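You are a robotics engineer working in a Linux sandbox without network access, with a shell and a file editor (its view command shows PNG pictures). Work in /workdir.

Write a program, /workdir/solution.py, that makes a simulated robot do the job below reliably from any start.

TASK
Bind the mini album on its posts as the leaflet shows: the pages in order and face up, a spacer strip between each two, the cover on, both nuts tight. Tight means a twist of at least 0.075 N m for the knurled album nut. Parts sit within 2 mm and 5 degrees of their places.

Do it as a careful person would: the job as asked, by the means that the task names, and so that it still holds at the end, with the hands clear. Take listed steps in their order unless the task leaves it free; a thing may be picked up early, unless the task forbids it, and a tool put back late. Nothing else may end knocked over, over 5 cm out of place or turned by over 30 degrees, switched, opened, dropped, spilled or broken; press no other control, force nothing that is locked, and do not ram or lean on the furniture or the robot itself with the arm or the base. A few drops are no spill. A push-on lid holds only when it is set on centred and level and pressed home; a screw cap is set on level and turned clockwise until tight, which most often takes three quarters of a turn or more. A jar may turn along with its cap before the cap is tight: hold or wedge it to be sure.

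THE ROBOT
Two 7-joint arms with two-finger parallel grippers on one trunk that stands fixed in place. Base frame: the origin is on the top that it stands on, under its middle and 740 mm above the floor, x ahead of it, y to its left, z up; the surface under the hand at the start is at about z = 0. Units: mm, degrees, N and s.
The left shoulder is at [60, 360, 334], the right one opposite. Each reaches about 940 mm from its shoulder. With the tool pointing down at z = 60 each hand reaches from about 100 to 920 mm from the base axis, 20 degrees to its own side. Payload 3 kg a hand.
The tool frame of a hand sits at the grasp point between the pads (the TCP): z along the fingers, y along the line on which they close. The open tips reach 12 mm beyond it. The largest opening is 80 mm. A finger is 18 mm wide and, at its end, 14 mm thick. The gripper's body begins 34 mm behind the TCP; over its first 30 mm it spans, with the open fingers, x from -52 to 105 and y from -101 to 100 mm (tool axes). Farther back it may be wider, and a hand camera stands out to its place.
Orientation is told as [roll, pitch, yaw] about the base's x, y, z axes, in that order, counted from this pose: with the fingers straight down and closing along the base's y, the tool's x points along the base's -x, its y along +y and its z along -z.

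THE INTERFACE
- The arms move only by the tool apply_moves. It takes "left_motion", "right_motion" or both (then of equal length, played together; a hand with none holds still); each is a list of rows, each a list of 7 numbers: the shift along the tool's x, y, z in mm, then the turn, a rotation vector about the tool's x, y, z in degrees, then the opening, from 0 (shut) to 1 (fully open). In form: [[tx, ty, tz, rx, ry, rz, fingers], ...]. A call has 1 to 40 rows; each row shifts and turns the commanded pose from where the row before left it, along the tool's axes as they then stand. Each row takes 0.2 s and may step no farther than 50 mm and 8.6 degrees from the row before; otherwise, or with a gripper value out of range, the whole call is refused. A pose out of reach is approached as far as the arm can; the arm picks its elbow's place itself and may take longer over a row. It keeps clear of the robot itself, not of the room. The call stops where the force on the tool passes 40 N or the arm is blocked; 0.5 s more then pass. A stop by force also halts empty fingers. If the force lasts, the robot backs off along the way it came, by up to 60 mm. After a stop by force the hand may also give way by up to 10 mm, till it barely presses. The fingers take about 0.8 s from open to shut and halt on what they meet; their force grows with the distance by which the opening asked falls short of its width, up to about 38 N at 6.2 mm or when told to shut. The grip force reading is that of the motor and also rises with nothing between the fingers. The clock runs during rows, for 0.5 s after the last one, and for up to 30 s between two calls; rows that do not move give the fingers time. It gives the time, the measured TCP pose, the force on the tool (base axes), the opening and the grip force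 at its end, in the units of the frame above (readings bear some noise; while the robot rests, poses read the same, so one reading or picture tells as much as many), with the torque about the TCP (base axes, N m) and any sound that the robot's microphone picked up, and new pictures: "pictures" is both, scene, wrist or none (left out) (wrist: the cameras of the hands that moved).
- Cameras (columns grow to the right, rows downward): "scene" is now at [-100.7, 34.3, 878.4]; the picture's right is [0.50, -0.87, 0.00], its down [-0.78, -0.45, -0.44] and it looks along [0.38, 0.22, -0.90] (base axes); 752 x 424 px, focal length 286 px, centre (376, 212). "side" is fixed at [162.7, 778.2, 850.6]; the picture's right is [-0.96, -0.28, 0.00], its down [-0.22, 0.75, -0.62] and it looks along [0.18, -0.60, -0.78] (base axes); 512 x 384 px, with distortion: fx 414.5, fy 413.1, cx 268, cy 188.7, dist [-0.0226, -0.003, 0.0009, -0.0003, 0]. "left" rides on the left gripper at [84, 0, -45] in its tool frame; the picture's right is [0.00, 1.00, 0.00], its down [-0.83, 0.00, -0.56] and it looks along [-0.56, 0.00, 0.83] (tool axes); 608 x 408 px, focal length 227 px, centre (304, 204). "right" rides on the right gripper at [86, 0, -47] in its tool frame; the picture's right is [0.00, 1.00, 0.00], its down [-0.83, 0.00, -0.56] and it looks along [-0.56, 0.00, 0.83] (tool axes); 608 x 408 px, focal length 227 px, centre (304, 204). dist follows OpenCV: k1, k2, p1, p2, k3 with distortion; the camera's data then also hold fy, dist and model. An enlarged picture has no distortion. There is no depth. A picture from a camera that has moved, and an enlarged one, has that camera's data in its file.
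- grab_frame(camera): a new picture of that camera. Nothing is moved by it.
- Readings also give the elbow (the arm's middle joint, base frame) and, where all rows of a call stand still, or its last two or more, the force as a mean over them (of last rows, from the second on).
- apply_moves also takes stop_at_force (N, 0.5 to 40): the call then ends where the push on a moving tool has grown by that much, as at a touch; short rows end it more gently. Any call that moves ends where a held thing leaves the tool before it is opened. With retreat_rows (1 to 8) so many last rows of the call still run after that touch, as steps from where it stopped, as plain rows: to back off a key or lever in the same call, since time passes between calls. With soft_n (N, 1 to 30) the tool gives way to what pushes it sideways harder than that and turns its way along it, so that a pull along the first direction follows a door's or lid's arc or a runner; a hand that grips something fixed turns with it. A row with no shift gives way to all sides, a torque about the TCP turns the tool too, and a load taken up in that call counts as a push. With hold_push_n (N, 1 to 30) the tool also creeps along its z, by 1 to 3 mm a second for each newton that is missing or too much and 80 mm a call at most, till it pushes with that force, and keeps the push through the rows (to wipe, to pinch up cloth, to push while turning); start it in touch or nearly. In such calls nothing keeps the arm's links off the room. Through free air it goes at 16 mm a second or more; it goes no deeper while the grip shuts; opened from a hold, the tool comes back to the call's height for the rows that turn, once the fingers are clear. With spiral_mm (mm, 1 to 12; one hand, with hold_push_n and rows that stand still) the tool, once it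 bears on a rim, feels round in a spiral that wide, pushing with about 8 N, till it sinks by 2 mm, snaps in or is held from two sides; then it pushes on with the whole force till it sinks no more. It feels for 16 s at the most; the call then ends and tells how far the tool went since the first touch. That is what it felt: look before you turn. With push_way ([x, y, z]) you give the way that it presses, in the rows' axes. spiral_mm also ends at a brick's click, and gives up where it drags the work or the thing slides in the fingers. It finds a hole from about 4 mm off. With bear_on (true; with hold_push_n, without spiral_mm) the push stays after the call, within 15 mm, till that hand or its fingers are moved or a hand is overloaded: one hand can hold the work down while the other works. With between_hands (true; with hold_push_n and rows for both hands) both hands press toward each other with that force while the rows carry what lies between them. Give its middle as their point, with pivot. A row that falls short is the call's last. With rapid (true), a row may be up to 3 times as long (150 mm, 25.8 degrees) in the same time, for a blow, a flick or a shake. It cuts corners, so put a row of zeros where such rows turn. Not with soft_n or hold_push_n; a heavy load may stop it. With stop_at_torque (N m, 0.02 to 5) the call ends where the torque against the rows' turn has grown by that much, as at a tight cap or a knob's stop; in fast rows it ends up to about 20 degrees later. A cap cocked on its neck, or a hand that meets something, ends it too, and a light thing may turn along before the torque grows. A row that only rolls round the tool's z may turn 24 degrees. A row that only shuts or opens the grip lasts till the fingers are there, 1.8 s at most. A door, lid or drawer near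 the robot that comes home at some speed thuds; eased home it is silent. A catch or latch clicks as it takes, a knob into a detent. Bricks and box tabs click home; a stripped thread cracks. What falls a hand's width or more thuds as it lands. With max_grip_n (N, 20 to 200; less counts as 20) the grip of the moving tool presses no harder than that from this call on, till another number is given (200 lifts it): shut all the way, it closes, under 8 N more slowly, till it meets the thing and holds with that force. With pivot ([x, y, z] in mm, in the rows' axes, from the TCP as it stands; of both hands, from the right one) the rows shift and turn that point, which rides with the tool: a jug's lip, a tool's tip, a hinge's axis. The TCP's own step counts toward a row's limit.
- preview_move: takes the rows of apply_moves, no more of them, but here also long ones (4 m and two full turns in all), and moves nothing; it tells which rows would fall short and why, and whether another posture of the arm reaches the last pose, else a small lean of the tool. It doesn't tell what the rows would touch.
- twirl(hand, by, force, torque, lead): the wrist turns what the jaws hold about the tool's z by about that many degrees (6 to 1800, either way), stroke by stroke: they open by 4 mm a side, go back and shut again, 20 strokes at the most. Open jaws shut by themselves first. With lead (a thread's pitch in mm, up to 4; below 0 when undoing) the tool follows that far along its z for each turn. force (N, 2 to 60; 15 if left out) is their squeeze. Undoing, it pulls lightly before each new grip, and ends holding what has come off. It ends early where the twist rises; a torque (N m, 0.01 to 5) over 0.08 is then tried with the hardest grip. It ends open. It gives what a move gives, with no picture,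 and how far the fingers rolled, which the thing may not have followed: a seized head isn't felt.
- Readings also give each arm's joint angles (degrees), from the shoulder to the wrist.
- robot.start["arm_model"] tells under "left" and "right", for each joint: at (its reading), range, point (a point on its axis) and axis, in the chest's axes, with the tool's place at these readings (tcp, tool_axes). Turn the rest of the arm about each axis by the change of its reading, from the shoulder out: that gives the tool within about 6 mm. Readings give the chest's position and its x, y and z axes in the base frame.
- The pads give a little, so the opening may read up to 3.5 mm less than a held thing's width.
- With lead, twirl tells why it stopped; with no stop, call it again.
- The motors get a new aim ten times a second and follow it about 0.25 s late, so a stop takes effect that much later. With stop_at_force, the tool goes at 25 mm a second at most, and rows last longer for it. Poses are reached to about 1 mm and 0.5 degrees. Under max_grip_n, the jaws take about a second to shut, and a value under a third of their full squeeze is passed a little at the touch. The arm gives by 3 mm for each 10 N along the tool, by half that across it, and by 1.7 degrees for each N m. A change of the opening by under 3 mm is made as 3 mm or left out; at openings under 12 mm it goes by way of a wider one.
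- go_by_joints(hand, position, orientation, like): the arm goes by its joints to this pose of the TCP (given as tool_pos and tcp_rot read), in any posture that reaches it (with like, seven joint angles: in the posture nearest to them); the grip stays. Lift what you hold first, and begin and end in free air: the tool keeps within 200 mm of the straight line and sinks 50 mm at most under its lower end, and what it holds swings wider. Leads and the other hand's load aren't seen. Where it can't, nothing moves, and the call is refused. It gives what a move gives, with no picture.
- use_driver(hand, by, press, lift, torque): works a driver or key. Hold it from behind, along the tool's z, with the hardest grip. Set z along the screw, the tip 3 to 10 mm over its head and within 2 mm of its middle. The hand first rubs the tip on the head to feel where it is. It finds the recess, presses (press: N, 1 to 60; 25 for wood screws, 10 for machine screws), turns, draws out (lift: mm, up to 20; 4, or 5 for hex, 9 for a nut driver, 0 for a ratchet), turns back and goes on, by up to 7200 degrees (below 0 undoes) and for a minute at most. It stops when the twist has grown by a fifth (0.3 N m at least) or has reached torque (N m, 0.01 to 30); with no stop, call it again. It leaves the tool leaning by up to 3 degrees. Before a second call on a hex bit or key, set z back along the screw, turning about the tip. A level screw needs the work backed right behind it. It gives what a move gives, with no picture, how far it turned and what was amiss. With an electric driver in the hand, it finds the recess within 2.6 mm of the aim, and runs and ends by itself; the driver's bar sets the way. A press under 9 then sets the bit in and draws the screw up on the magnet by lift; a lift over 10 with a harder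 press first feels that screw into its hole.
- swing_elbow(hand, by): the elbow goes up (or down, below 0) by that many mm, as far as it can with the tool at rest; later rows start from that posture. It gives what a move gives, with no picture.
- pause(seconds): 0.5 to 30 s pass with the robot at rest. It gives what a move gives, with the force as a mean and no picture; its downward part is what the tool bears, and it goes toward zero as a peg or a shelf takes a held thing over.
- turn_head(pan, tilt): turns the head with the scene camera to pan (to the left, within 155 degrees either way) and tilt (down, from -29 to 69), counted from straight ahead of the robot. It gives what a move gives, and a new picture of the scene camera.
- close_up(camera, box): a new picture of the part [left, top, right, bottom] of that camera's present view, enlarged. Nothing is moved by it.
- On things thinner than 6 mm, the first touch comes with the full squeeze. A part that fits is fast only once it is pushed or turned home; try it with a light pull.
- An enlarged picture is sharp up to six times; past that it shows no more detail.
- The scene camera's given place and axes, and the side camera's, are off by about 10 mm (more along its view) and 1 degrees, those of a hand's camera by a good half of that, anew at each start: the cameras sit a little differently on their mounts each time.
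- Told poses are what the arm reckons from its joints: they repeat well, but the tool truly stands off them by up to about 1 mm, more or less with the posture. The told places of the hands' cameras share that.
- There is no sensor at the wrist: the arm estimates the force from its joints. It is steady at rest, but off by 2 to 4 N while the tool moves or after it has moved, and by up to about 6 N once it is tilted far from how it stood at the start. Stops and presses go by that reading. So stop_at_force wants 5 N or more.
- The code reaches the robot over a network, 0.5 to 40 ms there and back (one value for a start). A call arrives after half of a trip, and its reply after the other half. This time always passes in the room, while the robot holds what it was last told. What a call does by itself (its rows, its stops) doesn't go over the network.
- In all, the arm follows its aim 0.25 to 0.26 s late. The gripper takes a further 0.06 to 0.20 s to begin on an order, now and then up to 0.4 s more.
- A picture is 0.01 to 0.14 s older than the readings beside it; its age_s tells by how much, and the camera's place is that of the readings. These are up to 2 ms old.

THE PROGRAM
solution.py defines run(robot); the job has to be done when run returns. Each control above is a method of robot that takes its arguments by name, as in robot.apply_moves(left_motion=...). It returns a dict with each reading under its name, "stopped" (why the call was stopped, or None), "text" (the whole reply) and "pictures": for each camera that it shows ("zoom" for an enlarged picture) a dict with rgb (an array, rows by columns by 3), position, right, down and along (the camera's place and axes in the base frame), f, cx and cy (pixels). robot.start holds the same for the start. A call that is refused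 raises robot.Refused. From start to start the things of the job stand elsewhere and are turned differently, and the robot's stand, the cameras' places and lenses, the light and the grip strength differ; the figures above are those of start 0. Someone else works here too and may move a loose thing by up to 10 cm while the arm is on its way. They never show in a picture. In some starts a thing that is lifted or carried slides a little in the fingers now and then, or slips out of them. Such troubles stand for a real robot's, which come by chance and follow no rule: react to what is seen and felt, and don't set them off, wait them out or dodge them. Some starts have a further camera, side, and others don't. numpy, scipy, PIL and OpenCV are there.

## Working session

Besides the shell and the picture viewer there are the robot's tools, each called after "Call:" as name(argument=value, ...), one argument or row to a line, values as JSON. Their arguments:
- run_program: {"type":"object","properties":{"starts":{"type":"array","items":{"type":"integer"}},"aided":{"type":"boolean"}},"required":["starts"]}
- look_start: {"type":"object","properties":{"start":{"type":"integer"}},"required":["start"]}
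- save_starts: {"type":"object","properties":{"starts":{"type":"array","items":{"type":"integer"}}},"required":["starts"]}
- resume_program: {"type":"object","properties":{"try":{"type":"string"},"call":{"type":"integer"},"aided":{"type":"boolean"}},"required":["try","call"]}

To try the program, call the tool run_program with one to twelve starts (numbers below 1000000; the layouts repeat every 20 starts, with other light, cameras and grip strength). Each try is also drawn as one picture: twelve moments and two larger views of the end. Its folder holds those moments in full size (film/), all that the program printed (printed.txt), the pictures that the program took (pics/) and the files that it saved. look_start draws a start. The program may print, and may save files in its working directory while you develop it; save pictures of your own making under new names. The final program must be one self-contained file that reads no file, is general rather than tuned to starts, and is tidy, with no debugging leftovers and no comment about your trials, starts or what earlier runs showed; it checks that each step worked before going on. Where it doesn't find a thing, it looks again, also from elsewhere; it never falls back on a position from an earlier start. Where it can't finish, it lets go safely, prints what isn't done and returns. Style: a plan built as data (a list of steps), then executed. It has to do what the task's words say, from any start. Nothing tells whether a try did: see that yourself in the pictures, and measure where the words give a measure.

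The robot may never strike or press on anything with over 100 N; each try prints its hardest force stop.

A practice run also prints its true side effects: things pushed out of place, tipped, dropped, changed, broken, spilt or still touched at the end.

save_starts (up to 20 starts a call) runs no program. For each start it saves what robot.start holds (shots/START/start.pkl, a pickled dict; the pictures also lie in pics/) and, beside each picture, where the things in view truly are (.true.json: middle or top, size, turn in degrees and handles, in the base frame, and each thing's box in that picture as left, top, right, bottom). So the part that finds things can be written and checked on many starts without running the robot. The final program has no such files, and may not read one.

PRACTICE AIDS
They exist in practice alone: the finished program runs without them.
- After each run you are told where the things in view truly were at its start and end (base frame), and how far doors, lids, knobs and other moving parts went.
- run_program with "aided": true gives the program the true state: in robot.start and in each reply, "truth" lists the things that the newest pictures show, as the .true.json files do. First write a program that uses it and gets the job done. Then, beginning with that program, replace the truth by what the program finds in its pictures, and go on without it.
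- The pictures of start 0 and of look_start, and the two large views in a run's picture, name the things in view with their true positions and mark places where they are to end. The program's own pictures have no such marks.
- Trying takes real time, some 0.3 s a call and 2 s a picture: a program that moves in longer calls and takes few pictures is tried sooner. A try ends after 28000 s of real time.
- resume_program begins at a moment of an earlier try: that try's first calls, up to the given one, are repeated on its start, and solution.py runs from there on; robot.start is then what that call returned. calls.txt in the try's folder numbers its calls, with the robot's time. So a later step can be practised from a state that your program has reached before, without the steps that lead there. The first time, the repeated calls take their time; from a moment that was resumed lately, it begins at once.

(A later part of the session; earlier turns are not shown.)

Call:
run_program(
  starts=[20010,21011,22012,23013,24014,25015,26016,27017,28000,29003,30005,31007],
)

```text
start 20010: the program ran to its end; ended at 1306 s after 999 calls; force stops 0; side effects: none; picture: runs/045_start20010/film.png
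truly, at the start (base frame, mm): blue album page middle [340.0, -20.0, 18.0], turned -90.0 degrees; spacer strip middle [335.0, 465.0, 16.0], turned 0.0 degrees; pink album page middle [255.0, 360.0, 18.0], turned -90.0 degrees; spacer strip middle [335.0, -125.0, 16.0], turned 0.0 degrees; green album page middle [425.0, 360.0, 18.0], turned -90.0 degrees; spacer strip middle [335.0, 515.0, 16.0], turned 0.0 degrees; yellow album page middle [255.0, -20.0, 18.0], turned -90.0 degrees; spacer strip middle [335.0, -175.0, 16.0], turned 0.0 degrees; purple album page middle [340.0, 360.0, 16.0], turned -90.0 degrees; rose-print album cover middle [425.0, -20.0, 16.0], turned -90.0 degrees; knurled album nut middle [398.0, 204.0, 12.0], turned 132.0 degrees; knurled album nut middle [380.0, 130.0, 12.0], turned -90.0 degrees; mini album leaflet middle [620.0, 170.0, 133.0], turned -90.0 degrees; grey craft board middle [350.0, 170.0, 7.0], turned -90.0 degrees; keepsake lid middle [590.0, -450.0, 19.0], turned -90.0 degrees; album back with posts middle [280.0, 170.0, 30.0], turned -90.0 degrees
truly, at the end (base frame, mm): blue album page middle [280.0, 171.0, 15.0], turned -90.0 degrees; spacer strip middle [298.0, 172.0, 37.0], turned 90.0 degrees; pink album page middle [280.0, 172.0, 22.0], turned -90.0 degrees; spacer strip middle [298.0, 172.0, 16.0], turned 90.0 degrees; green album page middle [280.0, 171.0, 29.0], turned -90.0 degrees; spacer strip middle [298.0, 172.0, 23.0], turned 90.0 degrees; yellow album page middle [280.0, 172.0, 36.0], turned -90.0 degrees; spacer strip middle [298.0, 171.0, 30.0], turned 90.0 degrees; purple album page middle [280.0, 172.0, 41.0], turned -89.0 degrees; rose-print album cover middle [280.0, 172.0, 44.0], turned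 -89.0 degrees; knurled album nut middle [400.0, 213.0, 16.0], turned 12.0 degrees; knurled album nut middle [298.0, 131.0, 53.0], turned -135.0 degrees; keepsake box middle [345.0, -450.0, 24.0], turned -90.0 degrees; napkin middle [549.0, 785.0, 25.0], its own corners [[580.0, 877.0, 2.0], [527.0, 819.0, 10.0], [568.0, 668.0, 0.0], [619.0, 694.0, 48.0]], 18% lying open; keepsake lid middle [590.0, -450.0, 19.0], turned -90.0 degrees
Step 1: draw the hands back
Step 2: find the board and the parts
Step 3: read the leaflet
The leaflet's order: blue, pink, green, yellow, purple
Step 4: calibrate the right camera
Step 5: calibrate the left camera
Step 6: find the posts
Step 7: put on page 1
Step 8: put on spacer 1
Step 9: put on page 2
Step 10: put on spacer 2
Step 11: put on page 3
Step 12: put on spacer 3
Step 13: put on page 4
Step 14: put on spacer 4
Step 15: put on page 5
Step 16: put on the cover
Step 17: screw the first nut tight
Step 18: screw the second nut tight
  Trying again: the nut did not take the thread
  Trying again: the nut is not where it was
  Trying again: the nut is not where it was
  Trying again: the nut is not where it was
  Trying again: the nut is not where it was
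  Trying again: the nut is not where it was
  Trying again: the nut is not where it was
  Trying again: the nut is not where it was
  Trying again: the nut is not where it was
  Trying again: the nut is not where it was
  Trying again: the nut is not where it was
  Trying again: the nut is not where it was
  Trying again: the nut is not where it was
  Trying again: the nut is not where it was
Stopped: it went wrong too often
Not done: screw the second nut tight; make sure the first nut is still tight; clear the hands

start 21011: the program ran to its end; ended at 1181 s after 814 calls; force stops 0; side effects: none; picture: runs/045_start21011/film.png
truly, at the start (base frame, mm): blue album page middle [340.0, -20.0, 18.0], turned -90.0 degrees; spacer strip middle [335.0, 465.0, 16.0], turned 0.0 degrees; pink album page middle [255.0, 360.0, 18.0], turned -90.0 degrees; spacer strip middle [335.0, -125.0, 16.0], turned 0.0 degrees; green album page middle [425.0, 360.0, 18.0], turned -90.0 degrees; spacer strip middle [335.0, 515.0, 16.0], turned 0.0 degrees; yellow album page middle [255.0, -20.0, 18.0], turned -90.0 degrees; spacer strip middle [335.0, -175.0, 16.0], turned 0.0 degrees; purple album page middle [340.0, 360.0, 16.0], turned -90.0 degrees; rose-print album cover middle [425.0, -20.0, 16.0], turned -90.0 degrees; knurled album nut middle [364.0, 217.0, 12.0], turned -90.0 degrees; knurled album nut middle [380.0, 130.0, 12.0], turned -90.0 degrees; mini album leaflet middle [616.0, 136.0, 133.0], turned -91.0 degrees; keepsake lid middle [590.0, -450.0, 19.0], turned -90.0 degrees; grey craft board middle [350.0, 170.0, 7.0], turned -90.0 degrees; keepsake box middle [345.0, -450.0, 24.0], turned -90.0 degrees
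truly, at the end (base frame, mm): blue album page middle [280.0, 170.0, 15.0], turned -89.0 degrees; spacer strip middle [299.0, 171.0, 30.0], turned 91.0 degrees; pink album page middle [280.0, 171.0, 22.0], turned -89.0 degrees; spacer strip middle [299.0, 171.0, 16.0], turned 91.0 degrees; green album page middle [280.0, 170.0, 29.0], turned -89.0 degrees; spacer strip middle [299.0, 170.0, 37.0], turned 91.0 degrees; yellow album page middle [280.0, 171.0, 36.0], turned -89.0 degrees; spacer strip middle [299.0, 170.0, 23.0], turned 91.0 degrees; purple album page middle [281.0, 171.0, 41.0], turned -89.0 degrees; rose-print album cover middle [281.0, 170.0, 44.0], turned -89.0 degrees; knurled album nut middle [299.0, 210.0, 53.0], turned -179.0 degrees; knurled album nut middle [299.0, 130.0, 53.0], turned -134.0 degrees; keepsake box middle [345.0, -450.0, 24.0], turned -90.0 degrees; napkin middle [549.0, 785.0, 25.0], its own corners [[580.0, 877.0, 2.0], [527.0, 819.0, 10.0], [568.0, 668.0, 0.0], [619.0, 694.0, 48.0]], 18% lying open; keepsake lid middle [590.0, -450.0, 19.0], turned -90.0 degrees
Step 1: draw the hands back
Step 2: find the board and the parts
Step 3: read the leaflet
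The leaflet's order: blue, pink, green, yellow, purple
Step 4: calibrate the right camera
Step 5: calibrate the left camera
Step 6: find the posts
Step 7: put on page 1
Step 8: put on spacer 1
Step 9: put on page 2
Step 10: put on spacer 2
Step 11: put on page 3
Step 12: put on spacer 3
Step 13: put on page 4
Step 14: put on spacer 4
Step 15: put on page 5
Step 16: put on the cover
Step 17: screw the first nut tight
Step 18: screw the second nut tight
Step 19: make sure the first nut is still tight
Step 20: clear the hands
The album is bound.

start 22012: the program ran to its end; ended at 1430 s after 838 calls; force stops 0; side effects: none; picture: runs/045_start22012/film.png
truly, at the start (base frame, mm): blue album page middle [340.0, -20.0, 18.0], turned -90.0 degrees; spacer strip middle [335.0, 465.0, 16.0], turned 0.0 degrees; pink album page middle [255.0, 360.0, 18.0], turned -90.0 degrees; spacer strip middle [335.0, -125.0, 16.0], turned 0.0 degrees; green album page middle [425.0, 360.0, 18.0], turned -90.0 degrees; spacer strip middle [335.0, 515.0, 16.0], turned 0.0 degrees; yellow album page middle [255.0, -20.0, 18.0], turned -90.0 degrees; spacer strip middle [335.0, -175.0, 16.0], turned 0.0 degrees; purple album page middle [340.0, 360.0, 16.0], turned -90.0 degrees; rose-print album cover middle [425.0, -20.0, 16.0], turned -90.0 degrees; knurled album nut middle [380.0, 210.0, 12.0], turned -90.0 degrees; knurled album nut middle [396.0, 141.0, 12.0], turned 65.0 degrees; mini album leaflet middle [608.0, 173.0, 133.0], turned -90.0 degrees; keepsake lid middle [590.0, -450.0, 19.0], turned -90.0 degrees; grey craft board middle [350.0, 170.0, 7.0], turned -90.0 degrees; album back with posts middle [280.0, 170.0, 30.0], turned -90.0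 degrees
truly, at the end (base frame, mm): blue album page middle [280.0, 170.0, 15.0], turned -90.0 degrees; spacer strip middle [298.0, 170.0, 30.0], turned 90.0 degrees; pink album page middle [280.0, 170.0, 22.0], turned -90.0 degrees; spacer strip middle [298.0, 170.0, 16.0], turned 90.0 degrees; green album page middle [280.0, 170.0, 29.0], turned -90.0 degrees; spacer strip middle [298.0, 170.0, 37.0], turned 90.0 degrees; yellow album page middle [280.0, 170.0, 36.0], turned -90.0 degrees; spacer strip middle [298.0, 170.0, 23.0], turned 90.0 degrees; purple album page middle [280.0, 170.0, 41.0], turned -90.0 degrees; rose-print album cover middle [280.0, 170.0, 44.0], turned -90.0 degrees; knurled album nut middle [298.0, 210.0, 53.0], turned -135.0 degrees; knurled album nut middle [298.0, 130.0, 53.0], turned 18.0 degrees; keepsake box middle [345.0, -450.0, 24.0], turned -90.0 degrees; napkin middle [549.0, 785.0, 25.0], its own corners [[580.0, 877.0, 2.0], [527.0, 819.0, 10.0], [568.0, 668.0, 0.0], [619.0, 694.0, 48.0]], 18% lying open; keepsake lid middle [590.0, -450.0, 19.0], turned -90.0 degrees
Step 1: draw the hands back
Step 2: find the board and the parts
Step 3: read the leaflet
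The leaflet's order: blue, pink, green, yellow, purple
Step 4: calibrate the right camera
Step 5: calibrate the left camera
Step 6: find the posts
Step 7: put on page 1
Step 8: put on spacer 1
  Trying again: the spacer slipped out of the fingers
Step 9: put on page 2
Step 10: put on spacer 2
Step 11: put on page 3
Step 12: put on spacer 3
Step 13: put on page 4
Step 14: put on spacer 4
Step 15: put on page 5
Step 16: put on the cover
Step 17: screw the first nut tight
Step 18: screw the second nut tight
Step 19: make sure the first nut is still tight
Step 20: clear the hands
The album is bound.

start 23013: the program ran to its end; ended at 1159 s after 781 calls; force stops 0; side effects: none; picture: runs/045_start23013/film.png
truly, at the start (base frame, mm): blue album page middle [340.0, -20.0, 18.0], turned -90.0 degrees; spacer strip middle [335.0, 465.0, 16.0], turned 0.0 degrees; pink album page middle [255.0, 360.0, 18.0], turned -90.0 degrees; spacer strip middle [335.0, -125.0, 16.0], turned 0.0 degrees; green album page middle [425.0, 360.0, 18.0], turned -90.0 degrees; spacer strip middle [335.0, 515.0, 16.0], turned 0.0 degrees; yellow album page middle [255.0, -20.0, 18.0], turned -90.0 degrees; spacer strip middle [335.0, -175.0, 16.0], turned 0.0 degrees; purple album page middle [340.0, 360.0, 16.0], turned -90.0 degrees; rose-print album cover middle [425.0, -20.0, 16.0], turned -90.0 degrees; knurled album nut middle [380.0, 210.0, 12.0], turned -90.0 degrees; knurled album nut middle [377.0, 147.0, 12.0], turned -170.0 degrees; mini album leaflet middle [612.0, 166.0, 133.0], turned -90.0 degrees; grey craft board middle [350.0, 170.0, 7.0], turned -90.0 degrees; keepsake lid middle [590.0, -450.0, 19.0], turned -90.0 degrees; album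 back with posts middle [280.0, 170.0, 30.0], turned -90.0 degrees
truly, at the end (base frame, mm): blue album page middle [278.0, 171.0, 15.0], turned -90.0 degrees; spacer strip middle [297.0, 170.0, 37.0], turned 90.0 degrees; pink album page middle [278.0, 170.0, 22.0], turned -90.0 degrees; spacer strip middle [297.0, 171.0, 16.0], turned 90.0 degrees; green album page middle [278.0, 171.0, 29.0], turned -90.0 degrees; spacer strip middle [297.0, 171.0, 30.0], turned 90.0 degrees; yellow album page middle [279.0, 171.0, 36.0], turned -90.0 degrees; spacer strip middle [297.0, 170.0, 23.0], turned 90.0 degrees; purple album page middle [279.0, 171.0, 41.0], turned -90.0 degrees; rose-print album cover middle [279.0, 171.0, 44.0], turned -90.0 degrees; knurled album nut middle [297.0, 210.0, 53.0], turned -135.0 degrees; knurled album nut middle [297.0, 130.0, 53.0], turned 144.0 degrees; keepsake box middle [345.0, -450.0, 24.0], turned -90.0 degrees; napkin middle [549.0, 785.0, 25.0], its own corners [[579.0, 877.0, 2.0], [527.0, 819.0, 10.0], [568.0, 668.0, 0.0], [619.0, 694.0, 48.0]], 18% lying open; keepsake lid middle [590.0, -450.0, 19.0], turned -90.0 degrees
Step 1: draw the hands back
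Step 2: find the board and the parts
Step 3: read the leaflet
The leaflet's order: blue, pink, green, yellow, purple
Step 4: calibrate the right camera
Step 5: calibrate the left camera
Step 6: find the posts
Step 7: put on page 1
Step 8: put on spacer 1
Step 9: put on page 2
Step 10: put on spacer 2
Step 11: put on page 3
Step 12: put on spacer 3
Step 13: put on page 4
Step 14: put on spacer 4
Step 15: put on page 5
Step 16: put on the cover
Step 17: screw the first nut tight
Step 18: screw the second nut tight
Step 19: make sure the first nut is still tight
Step 20: clear the hands
The album is bound.

start 24014: the program ran to its end; ended at 1156 s after 849 calls; force stops 0; side effects: none; picture: runs/045_start24014/film.png
truly, at the start (base frame, mm): blue album page middle [340.0, -20.0, 18.0], turned -90.0 degrees; spacer strip middle [335.0, 465.0, 16.0], turned 0.0 degrees; pink album page middle [255.0, 360.0, 18.0], turned -90.0 degrees; spacer strip middle [335.0, -125.0, 16.0], turned 0.0 degrees; green album page middle [425.0, 360.0, 18.0], turned -90.0 degrees; spacer strip middle [335.0, 515.0, 16.0], turned 0.0 degrees; yellow album page middle [255.0, -20.0, 18.0], turned -90.0 degrees; spacer strip middle [335.0, -175.0, 16.0], turned 0.0 degrees; purple album page middle [340.0, 360.0, 16.0], turned -90.0 degrees; rose-print album cover middle [425.0, -20.0, 16.0], turned -90.0 degrees; knurled album nut middle [380.0, 210.0, 12.0], turned -90.0 degrees; knurled album nut middle [394.0, 129.0, 12.0], turned 46.0 degrees; mini album leaflet middle [614.0, 173.0, 133.0], turned -92.0 degrees; grey craft board middle [350.0, 170.0, 7.0], turned -90.0 degrees; keepsake lid middle [590.0, -450.0, 19.0], turned -90.0 degrees;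 album back with posts middle [280.0, 170.0, 30.0], turned -90.0 degrees
truly, at the end (base frame, mm): blue album page middle [280.0, 170.0, 15.0], turned -90.0 degrees; spacer strip middle [298.0, 170.0, 37.0], turned 90.0 degrees; pink album page middle [279.0, 170.0, 22.0], turned -90.0 degrees; spacer strip middle [298.0, 170.0, 23.0], turned 90.0 degrees; green album page middle [279.0, 170.0, 29.0], turned -90.0 degrees; spacer strip middle [298.0, 170.0, 30.0], turned 90.0 degrees; yellow album page middle [279.0, 170.0, 36.0], turned -90.0 degrees; spacer strip middle [298.0, 170.0, 16.0], turned 90.0 degrees; purple album page middle [279.0, 170.0, 41.0], turned -90.0 degrees; rose-print album cover middle [279.0, 170.0, 44.0], turned -90.0 degrees; knurled album nut middle [298.0, 210.0, 53.0], turned -135.0 degrees; knurled album nut middle [298.0, 130.0, 53.0], turned 1.0 degrees; keepsake box middle [345.0, -450.0, 24.0], turned -90.0 degrees; napkin middle [549.0, 785.0, 25.0], its own corners [[580.0, 877.0, 2.0], [527.0, 819.0, 10.0], [568.0, 668.0, 0.0], [619.0, 694.0, 48.0]], 18% lying open; keepsake lid middle [590.0, -450.0, 19.0], turned -90.0 degrees
Step 1: draw the hands back
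Step 2: find the board and the parts
Step 3: read the leaflet
The leaflet's order: blue, pink, green, yellow, purple
Step 4: calibrate the right camera
Step 5: calibrate the left camera
Step 6: find the posts
Step 7: put on page 1
Step 8: put on spacer 1
Step 9: put on page 2
Step 10: put on spacer 2
Step 11: put on page 3
Step 12: put on spacer 3
Step 13: put on page 4
Step 14: put on spacer 4
Step 15: put on page 5
Step 16: put on the cover
Step 17: screw the first nut tight
Step 18: screw the second nut tight
Step 19: make sure the first nut is still tight
Step 20: clear the hands
The album is bound.

start 25015: the program ran to its end; ended at 1160 s after 859 calls; force stops 0; side effects: none; picture: runs/045_start25015/film.png
truly, at the start (base frame, mm): blue album page middle [340.0, -20.0, 18.0], turned -90.0 degrees; spacer strip middle [335.0, 465.0, 16.0], turned 0.0 degrees; pink album page middle [255.0, 360.0, 18.0], turned -90.0 degrees; spacer strip middle [335.0, -125.0, 16.0], turned 0.0 degrees; green album page middle [425.0, 360.0, 18.0], turned -90.0 degrees; spacer strip middle [335.0, 515.0, 16.0], turned 0.0 degrees; yellow album page middle [255.0, -20.0, 18.0], turned -90.0 degrees; spacer strip middle [335.0, -175.0, 16.0], turned 0.0 degrees; purple album page middle [340.0, 360.0, 16.0], turned -90.0 degrees; rose-print album cover middle [425.0, -20.0, 16.0], turned -90.0 degrees; knurled album nut middle [380.0, 210.0, 12.0], turned -90.0 degrees; knurled album nut middle [366.0, 124.0, 12.0], turned 178.0 degrees; mini album leaflet middle [614.0, 196.0, 133.0], turned -88.0 degrees; keepsake lid middle [590.0, -450.0, 19.0], turned -90.0 degrees; grey craft board middle [350.0, 170.0, 7.0], turned -90.0 degrees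; keepsake box middle [345.0, -450.0, 24.0], turned -90.0 degrees
truly, at the end (base frame, mm): blue album page middle [280.0, 169.0, 15.0], turned -89.0 degrees; spacer strip middle [299.0, 170.0, 37.0], turned 91.0 degrees; pink album page middle [280.0, 169.0, 22.0], turned -89.0 degrees; spacer strip middle [299.0, 170.0, 23.0], turned 91.0 degrees; green album page middle [280.0, 170.0, 29.0], turned -89.0 degrees; spacer strip middle [299.0, 170.0, 30.0], turned 91.0 degrees; yellow album page middle [280.0, 170.0, 36.0], turned -89.0 degrees; spacer strip middle [299.0, 170.0, 16.0], turned 91.0 degrees; purple album page middle [280.0, 170.0, 41.0], turned -89.0 degrees; rose-print album cover middle [280.0, 170.0, 44.0], turned -89.0 degrees; knurled album nut middle [298.0, 210.0, 53.0], turned -135.0 degrees; knurled album nut middle [299.0, 130.0, 53.0], turned 88.0 degrees; keepsake box middle [345.0, -450.0, 24.0], turned -90.0 degrees; napkin middle [549.0, 785.0, 25.0], its own corners [[579.0, 877.0, 2.0], [527.0, 819.0, 10.0], [568.0, 668.0, 0.0], [619.0, 694.0, 48.0]], 18% lying open; keepsake lid middle [590.0, -450.0, 19.0], turned -90.0 degrees
Step 1: draw the hands back
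Step 2: find the board and the parts
Step 3: read the leaflet
The leaflet's order: blue, pink, green, yellow, purple
Step 4: calibrate the right camera
Step 5: calibrate the left camera
Step 6: find the posts
Step 7: put on page 1
Step 8: put on spacer 1
Step 9: put on page 2
Step 10: put on spacer 2
Step 11: put on page 3
Step 12: put on spacer 3
Step 13: put on page 4
Step 14: put on spacer 4
Step 15: put on page 5
Step 16: put on the cover
Step 17: screw the first nut tight
Step 18: screw the second nut tight
Step 19: make sure the first nut is still tight
Step 20: clear the hands
The album is bound.

start 26016: the program ran to its end; ended at 1246 s after 926 calls; force stops 0; side effects: none; picture: runs/045_start26016/film.png
truly, at the start (base frame, mm): blue album page middle [340.0, -20.0, 18.0], turned -90.0 degrees; spacer strip middle [335.0, 465.0, 16.0], turned 0.0 degrees; pink album page middle [255.0, 360.0, 18.0], turned -90.0 degrees; spacer strip middle [335.0, -125.0, 16.0], turned 0.0 degrees; green album page middle [425.0, 360.0, 18.0], turned -90.0 degrees; spacer strip middle [335.0, 515.0, 16.0], turned 0.0 degrees; yellow album page middle [255.0, -20.0, 18.0], turned -90.0 degrees; spacer strip middle [335.0, -175.0, 16.0], turned 0.0 degrees; purple album page middle [340.0, 360.0, 16.0], turned -90.0 degrees; rose-print album cover middle [425.0, -20.0, 16.0], turned -90.0 degrees; knurled album nut middle [360.0, 232.0, 12.0], turned 68.0 degrees; knurled album nut middle [380.0, 130.0, 12.0], turned -90.0 degrees; mini album leaflet middle [619.0, 160.0, 133.0], turned -89.0 degrees; grey craft board middle [350.0, 170.0, 7.0], turned -90.0 degrees; keepsake lid middle [590.0, -450.0, 19.0], turned -90.0 degrees;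 album back with posts middle [280.0, 170.0, 30.0], turned -90.0 degrees
truly, at the end (base frame, mm): blue album page middle [279.0, 170.0, 15.0], turned -90.0 degrees; spacer strip middle [298.0, 170.0, 16.0], turned 90.0 degrees; pink album page middle [279.0, 170.0, 22.0], turned -90.0 degrees; spacer strip middle [298.0, 170.0, 37.0], turned 90.0 degrees; green album page middle [279.0, 170.0, 29.0], turned -90.0 degrees; spacer strip middle [298.0, 170.0, 30.0], turned 90.0 degrees; yellow album page middle [279.0, 170.0, 36.0], turned -90.0 degrees; spacer strip middle [298.0, 170.0, 23.0], turned 90.0 degrees; purple album page middle [280.0, 170.0, 41.0], turned -89.0 degrees; rose-print album cover middle [280.0, 170.0, 44.0], turned -89.0 degrees; knurled album nut middle [338.0, 172.0, 12.0], turned 66.0 degrees; knurled album nut middle [298.0, 130.0, 53.0], turned -135.0 degrees; keepsake box middle [345.0, -450.0, 24.0], turned -90.0 degrees; napkin middle [549.0, 785.0, 25.0], its own corners [[580.0, 877.0, 2.0], [527.0, 819.0, 10.0], [568.0, 668.0, 0.0], [619.0, 694.0, 48.0]], 18% lying open; keepsake lid middle [590.0, -450.0, 19.0], turned -90.0 degrees
Step 1: draw the hands back
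Step 2: find the board and the parts
Step 3: read the leaflet
The leaflet's order: blue, pink, green, yellow, purple
Step 4: calibrate the right camera
Step 5: calibrate the left camera
Step 6: find the posts
Step 7: put on page 1
Step 8: put on spacer 1
Step 9: put on page 2
Step 10: put on spacer 2
Step 11: put on page 3
Step 12: put on spacer 3
Step 13: put on page 4
Step 14: put on spacer 4
Step 15: put on page 5
Step 16: put on the cover
Step 17: screw the first nut tight
Step 18: screw the second nut tight
  Trying again: no grip fits the nut where it lies
  Trying again: no grip fits the nut where it lies
  Trying again: no grip fits the nut where it lies
  Trying again: no grip fits the nut where it lies
  Trying again: no grip fits the nut where it lies
  Trying again: no grip fits the nut where it lies
  Trying again: no grip fits the nut where it lies
  Trying again: no grip fits the nut where it lies
  Trying again: no grip fits the nut where it lies
  Trying again: no grip fits the nut where it lies
  Trying again: the nut is not where it was
  Trying again: no grip fits the nut where it lies
  Trying again: the nut is not where it was
  Trying again: no grip fits the nut where it lies
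Stopped: it went wrong too often
Not done: screw the second nut tight; make sure the first nut is still tight; clear the hands

start 27017: the program ran to its end; ended at 1383 s after 999 calls; force stops 0; side effects: none; picture: runs/045_start27017/film.png
truly, at the start (base frame, mm): blue album page middle [290.0, 30.0, 18.0], turned -90.0 degrees; spacer strip middle [285.0, 515.0, 16.0], turned 0.0 degrees; pink album page middle [205.0, 410.0, 18.0], turned -90.0 degrees; spacer strip middle [285.0, -75.0, 16.0], turned 0.0 degrees; green album page middle [375.0, 410.0, 18.0], turned -90.0 degrees; spacer strip middle [285.0, 565.0, 16.0], turned 0.0 degrees; yellow album page middle [205.0, 30.0, 18.0], turned -90.0 degrees; spacer strip middle [285.0, -125.0, 16.0], turned 0.0 degrees; purple album page middle [290.0, 410.0, 16.0], turned -90.0 degrees; rose-print album cover middle [375.0, 30.0, 16.0], turned -90.0 degrees; knurled album nut middle [330.0, 260.0, 12.0], turned -90.0 degrees; knurled album nut middle [312.0, 198.0, 12.0], turned -24.0 degrees; mini album leaflet middle [570.0, 230.0, 133.0], turned -89.0 degrees; grey craft board middle [300.0, 220.0, 7.0], turned -90.0 degrees; album back with posts middle [230.0, 220.0, 30.0], turned -90.0 degrees; keepsake lid middle [540.0, -400.0, 19.0], turned -90.0 degrees
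truly, at the end (base frame, mm): blue album page middle [230.0, 221.0, 15.0], turned -90.0 degrees; spacer strip middle [248.0, 220.0, 30.0], turned 90.0 degrees; pink album page middle [230.0, 220.0, 22.0], turned -90.0 degrees; spacer strip middle [248.0, 221.0, 16.0], turned 90.0 degrees; green album page middle [230.0, 221.0, 29.0], turned -90.0 degrees; spacer strip middle [248.0, 220.0, 37.0], turned 90.0 degrees; yellow album page middle [230.0, 221.0, 36.0], turned -90.0 degrees; spacer strip middle [248.0, 221.0, 23.0], turned 90.0 degrees; purple album page middle [230.0, 220.0, 41.0], turned -90.0 degrees; rose-print album cover middle [230.0, 220.0, 44.0], turned -89.0 degrees; knurled album nut middle [248.0, 260.0, 53.0], turned -135.0 degrees; knurled album nut middle [248.0, 180.0, 53.0], turned -23.0 degrees; keepsake box middle [295.0, -400.0, 24.0], turned -90.0 degrees; napkin middle [499.0, 835.0, 25.0], its own corners [[530.0, 927.0, 2.0], [477.0, 869.0, 10.0], [518.0, 718.0, 0.0], [569.0, 744.0, 48.0]], 18% lying open; keepsake lid middle [540.0, -400.0, 19.0], turned -90.0 degrees
Step 1: draw the hands back
Step 2: find the board and the parts
Step 3: read the leaflet
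The leaflet's order: blue, pink, green, yellow, purple
Step 4: calibrate the right camera
Step 5: calibrate the left camera
Step 6: find the posts
Step 7: put on page 1
Step 8: put on spacer 1
Step 9: put on page 2
Step 10: put on spacer 2
  Trying again: the spacer slipped out of the fingers
Step 11: put on page 3
  Trying again: the green slipped out of the fingers
Step 12: put on spacer 3
Step 13: put on page 4
Step 14: put on spacer 4
Step 15: put on page 5
Step 16: put on the cover
Step 17: screw the first nut tight
Step 18: screw the second nut tight
Step 19: make sure the first nut is still tight
Step 20: clear the hands
The album is bound.

start 28000: the program ran to its end; ended at 1203 s after 820 calls; force stops 0; side effects: none; picture: runs/045_start28000/film.png
truly, at the start (base frame, mm): blue album page middle [340.0, -20.0, 18.0], turned -90.0 degrees; spacer strip middle [335.0, 465.0, 16.0], turned 0.0 degrees; pink album page middle [255.0, 360.0, 18.0], turned -90.0 degrees; spacer strip middle [335.0, -125.0, 16.0], turned 0.0 degrees; green album page middle [425.0, 360.0, 18.0], turned -90.0 degrees; spacer strip middle [335.0, 515.0, 16.0], turned 0.0 degrees; yellow album page middle [255.0, -20.0, 18.0], turned -90.0 degrees; spacer strip middle [335.0, -175.0, 16.0], turned 0.0 degrees; purple album page middle [340.0, 360.0, 16.0], turned -90.0 degrees; rose-print album cover middle [425.0, -20.0, 16.0], turned -90.0 degrees; knurled album nut middle [380.0, 210.0, 12.0], turned -90.0 degrees; knurled album nut middle [380.0, 130.0, 12.0], turned -90.0 degrees; mini album leaflet middle [613.0, 295.0, 133.0], turned -89.0 degrees; grey craft board middle [350.0, 170.0, 7.0], turned -90.0 degrees; album back with posts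 middle [280.0, 170.0, 30.0], turned -90.0 degrees; keepsake lid middle [590.0, -450.0, 19.0], turned -90.0 degrees
truly, at the end (base frame, mm): blue album page middle [280.0, 170.0, 15.0], turned -89.0 degrees; spacer strip middle [299.0, 170.0, 37.0], turned 91.0 degrees; pink album page middle [280.0, 170.0, 22.0], turned -89.0 degrees; spacer strip middle [299.0, 171.0, 23.0], turned 91.0 degrees; green album page middle [280.0, 170.0, 29.0], turned -89.0 degrees; spacer strip middle [299.0, 171.0, 30.0], turned 91.0 degrees; yellow album page middle [280.0, 170.0, 36.0], turned -89.0 degrees; spacer strip middle [299.0, 170.0, 16.0], turned 91.0 degrees; purple album page middle [281.0, 171.0, 41.0], turned -89.0 degrees; rose-print album cover middle [281.0, 171.0, 44.0], turned -89.0 degrees; knurled album nut middle [298.0, 210.0, 53.0], turned -135.0 degrees; knurled album nut middle [299.0, 130.0, 53.0], turned -134.0 degrees; keepsake box middle [345.0, -450.0, 24.0], turned -90.0 degrees; napkin middle [549.0, 785.0, 25.0], its own corners [[580.0, 877.0, 2.0], [527.0, 819.0, 10.0], [568.0, 668.0, 0.0], [619.0, 694.0, 48.0]], 18% lying open; keepsake lid middle [590.0, -450.0, 19.0], turned -90.0 degrees
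Step 1: draw the hands back
Step 2: find the board and the parts
Step 3: read the leaflet
The leaflet's order: blue, pink, green, yellow, purple
Step 4: calibrate the right camera
Step 5: calibrate the left camera
Step 6: find the posts
Step 7: put on page 1
Step 8: put on spacer 1
Step 9: put on page 2
  Trying again: the pink slipped out of the fingers
Step 10: put on spacer 2
Step 11: put on page 3
Step 12: put on spacer 3
  Trying again: the spacer slipped out of the fingers
Step 13: put on page 4
Step 14: put on spacer 4
Step 15: put on page 5
Step 16: put on the cover
Step 17: screw the first nut tight
Step 18: screw the second nut tight
Step 19: make sure the first nut is still tight
Step 20: clear the hands
The album is bound.

start 29003: the program ran to its end; ended at 1134 s after 797 calls; force stops 0; side effects: none; picture: runs/045_start29003/film.png
truly, at the start (base frame, mm): blue album page middle [340.0, -20.0, 18.0], turned -90.0 degrees; spacer strip middle [335.0, 465.0, 16.0], turned 0.0 degrees; pink album page middle [255.0, 360.0, 18.0], turned -90.0 degrees; spacer strip middle [335.0, -125.0, 16.0], turned 0.0 degrees; green album page middle [425.0, 360.0, 18.0], turned -90.0 degrees; spacer strip middle [335.0, 515.0, 16.0], turned 0.0 degrees; yellow album page middle [255.0, -20.0, 18.0], turned -90.0 degrees; spacer strip middle [335.0, -175.0, 16.0], turned 0.0 degrees; purple album page middle [340.0, 360.0, 16.0], turned -90.0 degrees; rose-print album cover middle [425.0, -20.0, 16.0], turned -90.0 degrees; knurled album nut middle [369.0, 220.0, 12.0], turned -79.0 degrees; knurled album nut middle [380.0, 130.0, 12.0], turned -90.0 degrees; mini album leaflet middle [609.0, 228.0, 133.0], turned -90.0 degrees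; keepsake lid middle [590.0, -450.0, 19.0], turned -90.0 degrees; grey craft board middle [350.0, 170.0, 7.0], turned -90.0 degrees
truly, at the end (base frame, mm): blue album page middle [280.0, 170.0, 15.0], turned -90.0 degrees; spacer strip middle [298.0, 170.0, 30.0], turned 90.0 degrees; pink album page middle [280.0, 171.0, 22.0], turned -90.0 degrees; spacer strip middle [298.0, 170.0, 23.0], turned 90.0 degrees; green album page middle [279.0, 171.0, 29.0], turned -90.0 degrees; spacer strip middle [298.0, 170.0, 16.0], turned 90.0 degrees; yellow album page middle [279.0, 170.0, 36.0], turned -90.0 degrees; spacer strip middle [298.0, 170.0, 37.0], turned 90.0 degrees; purple album page middle [280.0, 170.0, 41.0], turned -90.0 degrees; rose-print album cover middle [280.0, 171.0, 44.0], turned -90.0 degrees; knurled album nut middle [298.0, 210.0, 53.0], turned -127.0 degrees; knurled album nut middle [298.0, 130.0, 53.0], turned -135.0 degrees; keepsake box middle [345.0, -450.0, 24.0], turned -90.0 degrees; napkin middle [549.0, 785.0, 25.0], its own corners [[579.0, 877.0, 2.0], [527.0, 819.0, 10.0], [568.0, 668.0, 0.0], [619.0, 694.0, 48.0]], 18% lying open; keepsake lid middle [590.0, -450.0, 19.0], turned -90.0 degrees
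Step 1: draw the hands back
Step 2: find the board and the parts
Step 3: read the leaflet
The leaflet's order: blue, pink, green, yellow, purple
Step 4: calibrate the right camera
Step 5: calibrate the left camera
Step 6: find the posts
Step 7: put on page 1
Step 8: put on spacer 1
Step 9: put on page 2
Step 10: put on spacer 2
Step 11: put on page 3
Step 12: put on spacer 3
Step 13: put on page 4
Step 14: put on spacer 4
Step 15: put on page 5
Step 16: put on the cover
Step 17: screw the first nut tight
Step 18: screw the second nut tight
Step 19: make sure the first nut is still tight
Step 20: clear the hands
The album is bound.

start 30005: the program ran to its end; ended at 1244 s after 925 calls; force stops 0; side effects: none; picture: runs/045_start30005/film.png
truly, at the start (base frame, mm): blue album page middle [340.0, -20.0, 18.0], turned -90.0 degrees; spacer strip middle [335.0, 465.0, 16.0], turned 0.0 degrees; pink album page middle [255.0, 360.0, 18.0], turned -90.0 degrees; spacer strip middle [335.0, -125.0, 16.0], turned 0.0 degrees; green album page middle [425.0, 360.0, 18.0], turned -90.0 degrees; spacer strip middle [335.0, 515.0, 16.0], turned 0.0 degrees; yellow album page middle [255.0, -20.0, 18.0], turned -90.0 degrees; spacer strip middle [335.0, -175.0, 16.0], turned 0.0 degrees; purple album page middle [340.0, 360.0, 16.0], turned -90.0 degrees; rose-print album cover middle [425.0, -20.0, 16.0], turned -90.0 degrees; knurled album nut middle [380.0, 210.0, 12.0], turned -90.0 degrees; knurled album nut middle [377.0, 111.0, 12.0], turned 14.0 degrees; mini album leaflet middle [618.0, 133.0, 133.0], turned -91.0 degrees; keepsake lid middle [590.0, -450.0, 19.0], turned -90.0 degrees; keepsake box middle [345.0, -450.0, 24.0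], turned -90.0 degrees; grey craft board middle [350.0, 170.0, 7.0], turned -90.0 degrees
truly, at the end (base frame, mm): blue album page middle [280.0, 171.0, 15.0], turned -90.0 degrees; spacer strip middle [298.0, 170.0, 37.0], turned 90.0 degrees; pink album page middle [280.0, 171.0, 22.0], turned -90.0 degrees; spacer strip middle [298.0, 171.0, 30.0], turned 90.0 degrees; green album page middle [280.0, 171.0, 29.0], turned -90.0 degrees; spacer strip middle [298.0, 171.0, 23.0], turned 90.0 degrees; yellow album page middle [280.0, 171.0, 36.0], turned -90.0 degrees; spacer strip middle [298.0, 171.0, 16.0], turned 90.0 degrees; purple album page middle [280.0, 171.0, 41.0], turned -90.0 degrees; rose-print album cover middle [280.0, 171.0, 44.0], turned -90.0 degrees; knurled album nut middle [299.0, 211.0, 53.0], turned -93.0 degrees; knurled album nut middle [298.0, 131.0, 53.0], turned -32.0 degrees; keepsake box middle [345.0, -450.0, 24.0], turned -90.0 degrees; napkin middle [549.0, 785.0, 25.0], its own corners [[580.0, 877.0, 2.0], [527.0, 819.0, 10.0], [568.0, 668.0, 0.0], [619.0, 694.0, 48.0]], 18% lying open; keepsake lid middle [590.0, -450.0, 19.0], turned -90.0 degrees
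Step 1: draw the hands back
Step 2: find the board and the parts
Step 3: read the leaflet
The leaflet's order: blue, pink, green, yellow, purple
Step 4: calibrate the right camera
Step 5: calibrate the left camera
Step 6: find the posts
Step 7: put on page 1
Step 8: put on spacer 1
Step 9: put on page 2
Step 10: put on spacer 2
Step 11: put on page 3
Step 12: put on spacer 3
Step 13: put on page 4
Step 14: put on spacer 4
Step 15: put on page 5
Step 16: put on the cover
Step 17: screw the first nut tight
Step 18: screw the second nut tight
  Trying again: the nut has shifted in the fingers
Step 19: make sure the first nut is still tight
Step 20: clear the hands
The album is bound.

start 31007: the program ran to its end; ended at 1225 s after 822 calls; force stops 0; side effects: none; picture: runs/045_start31007/film.png
truly, at the start (base frame, mm): blue album page middle [340.0, -20.0, 18.0], turned -90.0 degrees; spacer strip middle [335.0, 465.0, 16.0], turned 0.0 degrees; pink album page middle [255.0, 360.0, 18.0], turned -90.0 degrees; spacer strip middle [335.0, -125.0, 16.0], turned 0.0 degrees; green album page middle [425.0, 360.0, 18.0], turned -90.0 degrees; spacer strip middle [335.0, 515.0, 16.0], turned 0.0 degrees; yellow album page middle [255.0, -20.0, 18.0], turned -90.0 degrees; spacer strip middle [335.0, -175.0, 16.0], turned 0.0 degrees; purple album page middle [340.0, 360.0, 16.0], turned -90.0 degrees; rose-print album cover middle [425.0, -20.0, 16.0], turned -90.0 degrees; knurled album nut middle [380.0, 210.0, 12.0], turned -90.0 degrees; knurled album nut middle [379.0, 140.0, 12.0], turned -105.0 degrees; mini album leaflet middle [613.0, 170.0, 133.0], turned -90.0 degrees; keepsake lid middle [590.0, -450.0, 19.0], turned -90.0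 degrees; grey craft board middle [350.0, 170.0, 7.0], turned -90.0 degrees; album back with posts middle [280.0, 170.0, 30.0], turned -90.0 degrees
truly, at the end (base frame, mm): blue album page middle [280.0, 171.0, 15.0], turned -90.0 degrees; spacer strip middle [298.0, 171.0, 16.0], turned 90.0 degrees; pink album page middle [280.0, 171.0, 22.0], turned -90.0 degrees; spacer strip middle [298.0, 171.0, 30.0], turned 90.0 degrees; green album page middle [280.0, 171.0, 29.0], turned -90.0 degrees; spacer strip middle [298.0, 171.0, 23.0], turned 90.0 degrees; yellow album page middle [280.0, 171.0, 36.0], turned -90.0 degrees; spacer strip middle [298.0, 171.0, 37.0], turned 90.0 degrees; purple album page middle [280.0, 171.0, 41.0], turned -90.0 degrees; rose-print album cover middle [281.0, 171.0, 44.0], turned -90.0 degrees; knurled album nut middle [299.0, 211.0, 53.0], turned -82.0 degrees; knurled album nut middle [299.0, 131.0, 53.0], turned -150.0 degrees; keepsake box middle [345.0, -450.0, 24.0], turned -90.0 degrees; napkin middle [549.0, 785.0, 25.0], its own corners [[579.0, 877.0, 2.0], [527.0, 819.0, 10.0], [568.0, 668.0, 0.0], [619.0, 694.0, 48.0]], 18% lying open; keepsake lid middle [590.0, -450.0, 19.0], turned -90.0 degrees
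Step 1: draw the hands back
Step 2: find the board and the parts
Step 3: read the leaflet
The leaflet's order: blue, pink, green, yellow, purple
Step 4: calibrate the right camera
Step 5: calibrate the left camera
Step 6: find the posts
Step 7: put on page 1
Step 8: put on spacer 1
Step 9: put on page 2
Step 10: put on spacer 2
Step 11: put on page 3
Step 12: put on spacer 3
Step 13: put on page 4
Step 14: put on spacer 4
Step 15: put on page 5
Step 16: put on the cover
Step 17: screw the first nut tight
Step 18: screw the second nut tight
Step 19: make sure the first nut is still tight
Step 20: clear the hands
The album is bound.
```

```bash
cd /workdir; cat dev/mont.py; for s in 20010 26016; do echo == $s; ls runs/045_start$s/pics | grep png | tail -60 | tr '\n' ' '; echo; awk '{d=$2-p; p=$2; n=$4; sub("apply_moves","M",n); sub("preview_move","v",n); sub("close_up","c",n); sub("grab_frame","g",n); sub("pause","p",n); sub("go_by_joints","JOINTS",n); sub("swing_elbow","ELB",n); if (n=="twirl") t=1; if (t) { if (n=="M"||n=="JOINTS"||n=="ELB"||n=="twirl") printf "%s%s:%.1f ",(n=="M"?"":n),$1,d; else if (n=="c"||n=="g") printf "%s%s ",n,$1; else printf "%s ",n; } }' runs/045_start$s/calls.txt; echo; done
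```

```text
import sys,pickle,cv2,numpy as np
S=pickle.load(open(sys.argv[1]+'/S.pkl','rb'))
names=sys.argv[3:]; cols=int(sys.argv[2])
ims=[]
for i,p in enumerate(S):
    if not names or p['name'] in names or str(i) in names:
        im=cv2.resize(p['rgb'][::-1,::-1,::-1].copy(),(608,408)); cv2.putText(im,f"{i} {p['name']}",(5,400),0,.6,(0,255,255),1); ims.append(im)
while len(ims)%cols: ims.append(ims[0]*0)
cv2.imwrite('/workdir/dev/a.png',np.vstack([np.hstack(ims[i:i+cols]) for i in range(0,len(ims),cols)]))
== 20010
689_zoom.png 693_zoom.png 702_zoom.png 703_zoom.png 712_zoom.png 713_zoom.png 721_zoom.png 725_zoom.png 731_zoom.png 735_zoom.png 746_zoom.png 751_zoom.png 762_zoom.png 769_zoom.png 779_zoom.png 788_zoom.png 793_zoom.png 800_zoom.png 801_right.png 807_zoom.png 811_zoom.png 825_zoom.png 829_zoom.png 841_zoom.png 844_zoom.png 849_right.png 853_right.png 859_zoom.png 860_right.png 864_right.png 871_left.png 881_zoom.png 882_right.png 887_right.png 893_zoom.png 894_right.png 898_right.png 904_zoom.png 905_right.png 909_right.png 915_zoom.png 916_right.png 920_right.png 927_left.png 938_zoom.png 939_right.png 943_right.png 950_left.png 958_right.png 964_zoom.png 965_right.png 969_right.png 975_zoom.png 976_right.png 981_right.png 987_zoom.png 988_right.png 992_right.png 998_zoom.png 999_right.png 
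twirl712:27.0 p c714 715:0.8 716:0.7 717:0.8 twirl718:49.0 p c720 721:0.8 722:0.7 723:0.7 724:0.8 725:0.7 726:0.7 twirl727:49.9 p c729 730:0.7 731:0.8 732:0.7 733:0.7 734:0.7 735:0.8 twirl736:34.5 p c738 739:0.7 twirl740:11.9 p c742 743:0.9 v v v 747:2.9 p c749 g750 v v v 754:4.6 p c756 v 758:1.4 p c760 761:0.7 762:0.7 763:0.8 764:0.7 765:0.7 766:0.9 767:1.5 768:1.2 769:1.1 v v 772:4.6 p c774 775:0.8 776:0.7 p c778 779:2.6 780:0.7 781:0.7 782:0.7 783:0.8 784:0.7 785:0.7 786:1.0 twirl787:20.5 p c789 790:0.9 p c792 793:0.8 v 795:4.9 p g797 v 799:1.9 p g801 v v v 805:3.4 p c807 g808 v 810:3.4 p g812 v 814:2.3 JOINTS815:3.4 v 817:2.4 p g819 v 821:3.7 JOINTS822:2.1 JOINTS823:3.5 v v v 827:3.4 p c829 g830 v 832:4.5 p g834 v v v 838:3.3 p c840 g841 v 843:3.3 p g845 v v v 849:3.4 p c851 g852 v 854:3.3 p g856 v v v 860:4.6 p c862 g863 v 865:4.5 p g867 v 869:2.3 JOINTS870:3.7 v 872:2.4 p g874 v 876:3.7 JOINTS877:2.2 JOINTS878:3.5 v v v 882:2.2 p c884 g885 v 887:3.4 p g889 v 891:2.3 JOINTS892:3.6 v 894:2.4 p g896 v 898:3.7 JOINTS899:2.9 JOINTS900:3.6 v 902:2.4 p g904 v v v 908:3.4 p c910 g911 v 913:3.3 p g915 v v v 919:3.4 p c921 g922 v 924:3.3 p g926 v v v 930:4.5 p c932 g933 v 935:4.5 p g937 v v v 941:3.3 p c943 g944 v 946:3.3 p g948 v v v 952:4.6 p c954 g955 v 957:4.5 p g959 v v v 963:3.3 p c965 g966 v 968:3.4 p g970 v 972:2.3 JOINTS973:3.7 v 975:3.1 p g977 v 979:3.7 JOINTS980:2.9 JOINTS981:3.6 v 983:2.4 p g985 v 987:2.1 p g989 v v v 993:3.3 p c995 g996 v 998:2.1 JOINTS999:3.5 
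== 26016
597_zoom.png 605_zoom.png 609_zoom.png 616_zoom.png 620_zoom.png 628_zoom.png 629_zoom.png 637_zoom.png 638_zoom.png 648_zoom.png 653_zoom.png 659_zoom.png 663_zoom.png 671_zoom.png 672_zoom.png 680_zoom.png 681_zoom.png 689_zoom.png 693_zoom.png 699_zoom.png 704_zoom.png 717_zoom.png 721_zoom.png 727_zoom.png 737_zoom.png 742_zoom.png 750_zoom.png 755_zoom.png 762_zoom.png 763_right.png 775_right.png 781_zoom.png 782_right.png 796_right.png 802_zoom.png 803_right.png 816_right.png 822_zoom.png 823_right.png 837_right.png 849_right.png 855_zoom.png 869_right.png 875_zoom.png 876_right.png 889_right.png 902_right.png 908_zoom.png 909_right.png 922_right.png 928_zoom.png 929_right.png 945_zoom.png 946_right.png 950_right.png 964_zoom.png 965_right.png 969_right.png 975_zoom.png 976_right.png 
twirl675:27.5 p c677 678:0.7 679:0.8 680:0.7 681:0.7 682:0.8 683:0.7 twirl684:49.0 p c686 687:0.8 twirl688:48.7 p c690 691:0.8 692:0.8 693:0.7 694:0.7 695:0.8 twirl696:34.6 p c698 699:0.8 twirl700:11.8 p c702 703:1.0 v v v 707:3.7 p c709 g710 v 712:4.6 JOINTS713:3.2 JOINTS714:3.6 v 716:2.0 JOINTS717:3.5 JOINTS718:3.6 v 720:2.4 p g722 v v v 726:2.7 p c728 g729 v v 732:2.1 JOINTS733:3.6 JOINTS734:3.5 v 736:1.9 JOINTS737:3.6 JOINTS738:3.6 v 740:2.4 p g742 v v v 746:2.7 p c748 g749 v v 752:2.1 JOINTS753:3.6 JOINTS754:3.5 v 756:1.9 JOINTS757:3.6 JOINTS758:3.5 v 760:2.3 p g762 v v v 766:2.7 p c768 g769 v v 772:2.2 JOINTS773:3.5 JOINTS774:3.6 v 776:1.8 JOINTS777:3.6 JOINTS778:3.6 v 780:2.3 p g782 v 784:2.3 JOINTS785:3.6 JOINTS786:3.6 v 788:1.1 JOINTS789:3.6 JOINTS790:3.5 v 792:2.4 p g794 v v v 798:3.0 p c800 v v 803:2.1 JOINTS804:3.6 JOINTS805:3.5 v 807:1.7 JOINTS808:3.7 JOINTS809:3.6 v 811:2.4 p g813 v v v 817:3.0 p c819 g820 v v 823:2.2 JOINTS824:3.5 JOINTS825:3.6 v 827:1.9 JOINTS828:3.5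 JOINTS829:3.6 v 831:2.4 p g833 v 835:2.3 JOINTS836:3.5 JOINTS837:3.6 v 839:1.1 JOINTS840:3.5 JOINTS841:3.6 v 843:2.3 p g845 v v v 849:3.0 p c851 g852 v v 855:2.1 JOINTS856:3.6 JOINTS857:3.5 v 859:1.9 JOINTS860:3.6 JOINTS861:3.5 v 863:2.3 p g865 v v v 869:3.3 p c871 g872 v v 875:2.1 JOINTS876:3.6 JOINTS877:3.5 v 879:1.9 JOINTS880:3.6 JOINTS881:3.5 v v v 885:3.3 p c887 g888 v 890:3.4 p g892 v 894:2.4 JOINTS895:3.5 JOINTS896:3.5 v 898:1.9 JOINTS899:3.7 JOINTS900:3.6 v v v 904:3.5 p c906 g907 v 909:3.3 p g911 v v v 915:2.1 p c917 g918 v v 921:2.3 JOINTS922:3.5 JOINTS923:3.6 v 925:1.7 JOINTS926:3.5 
```

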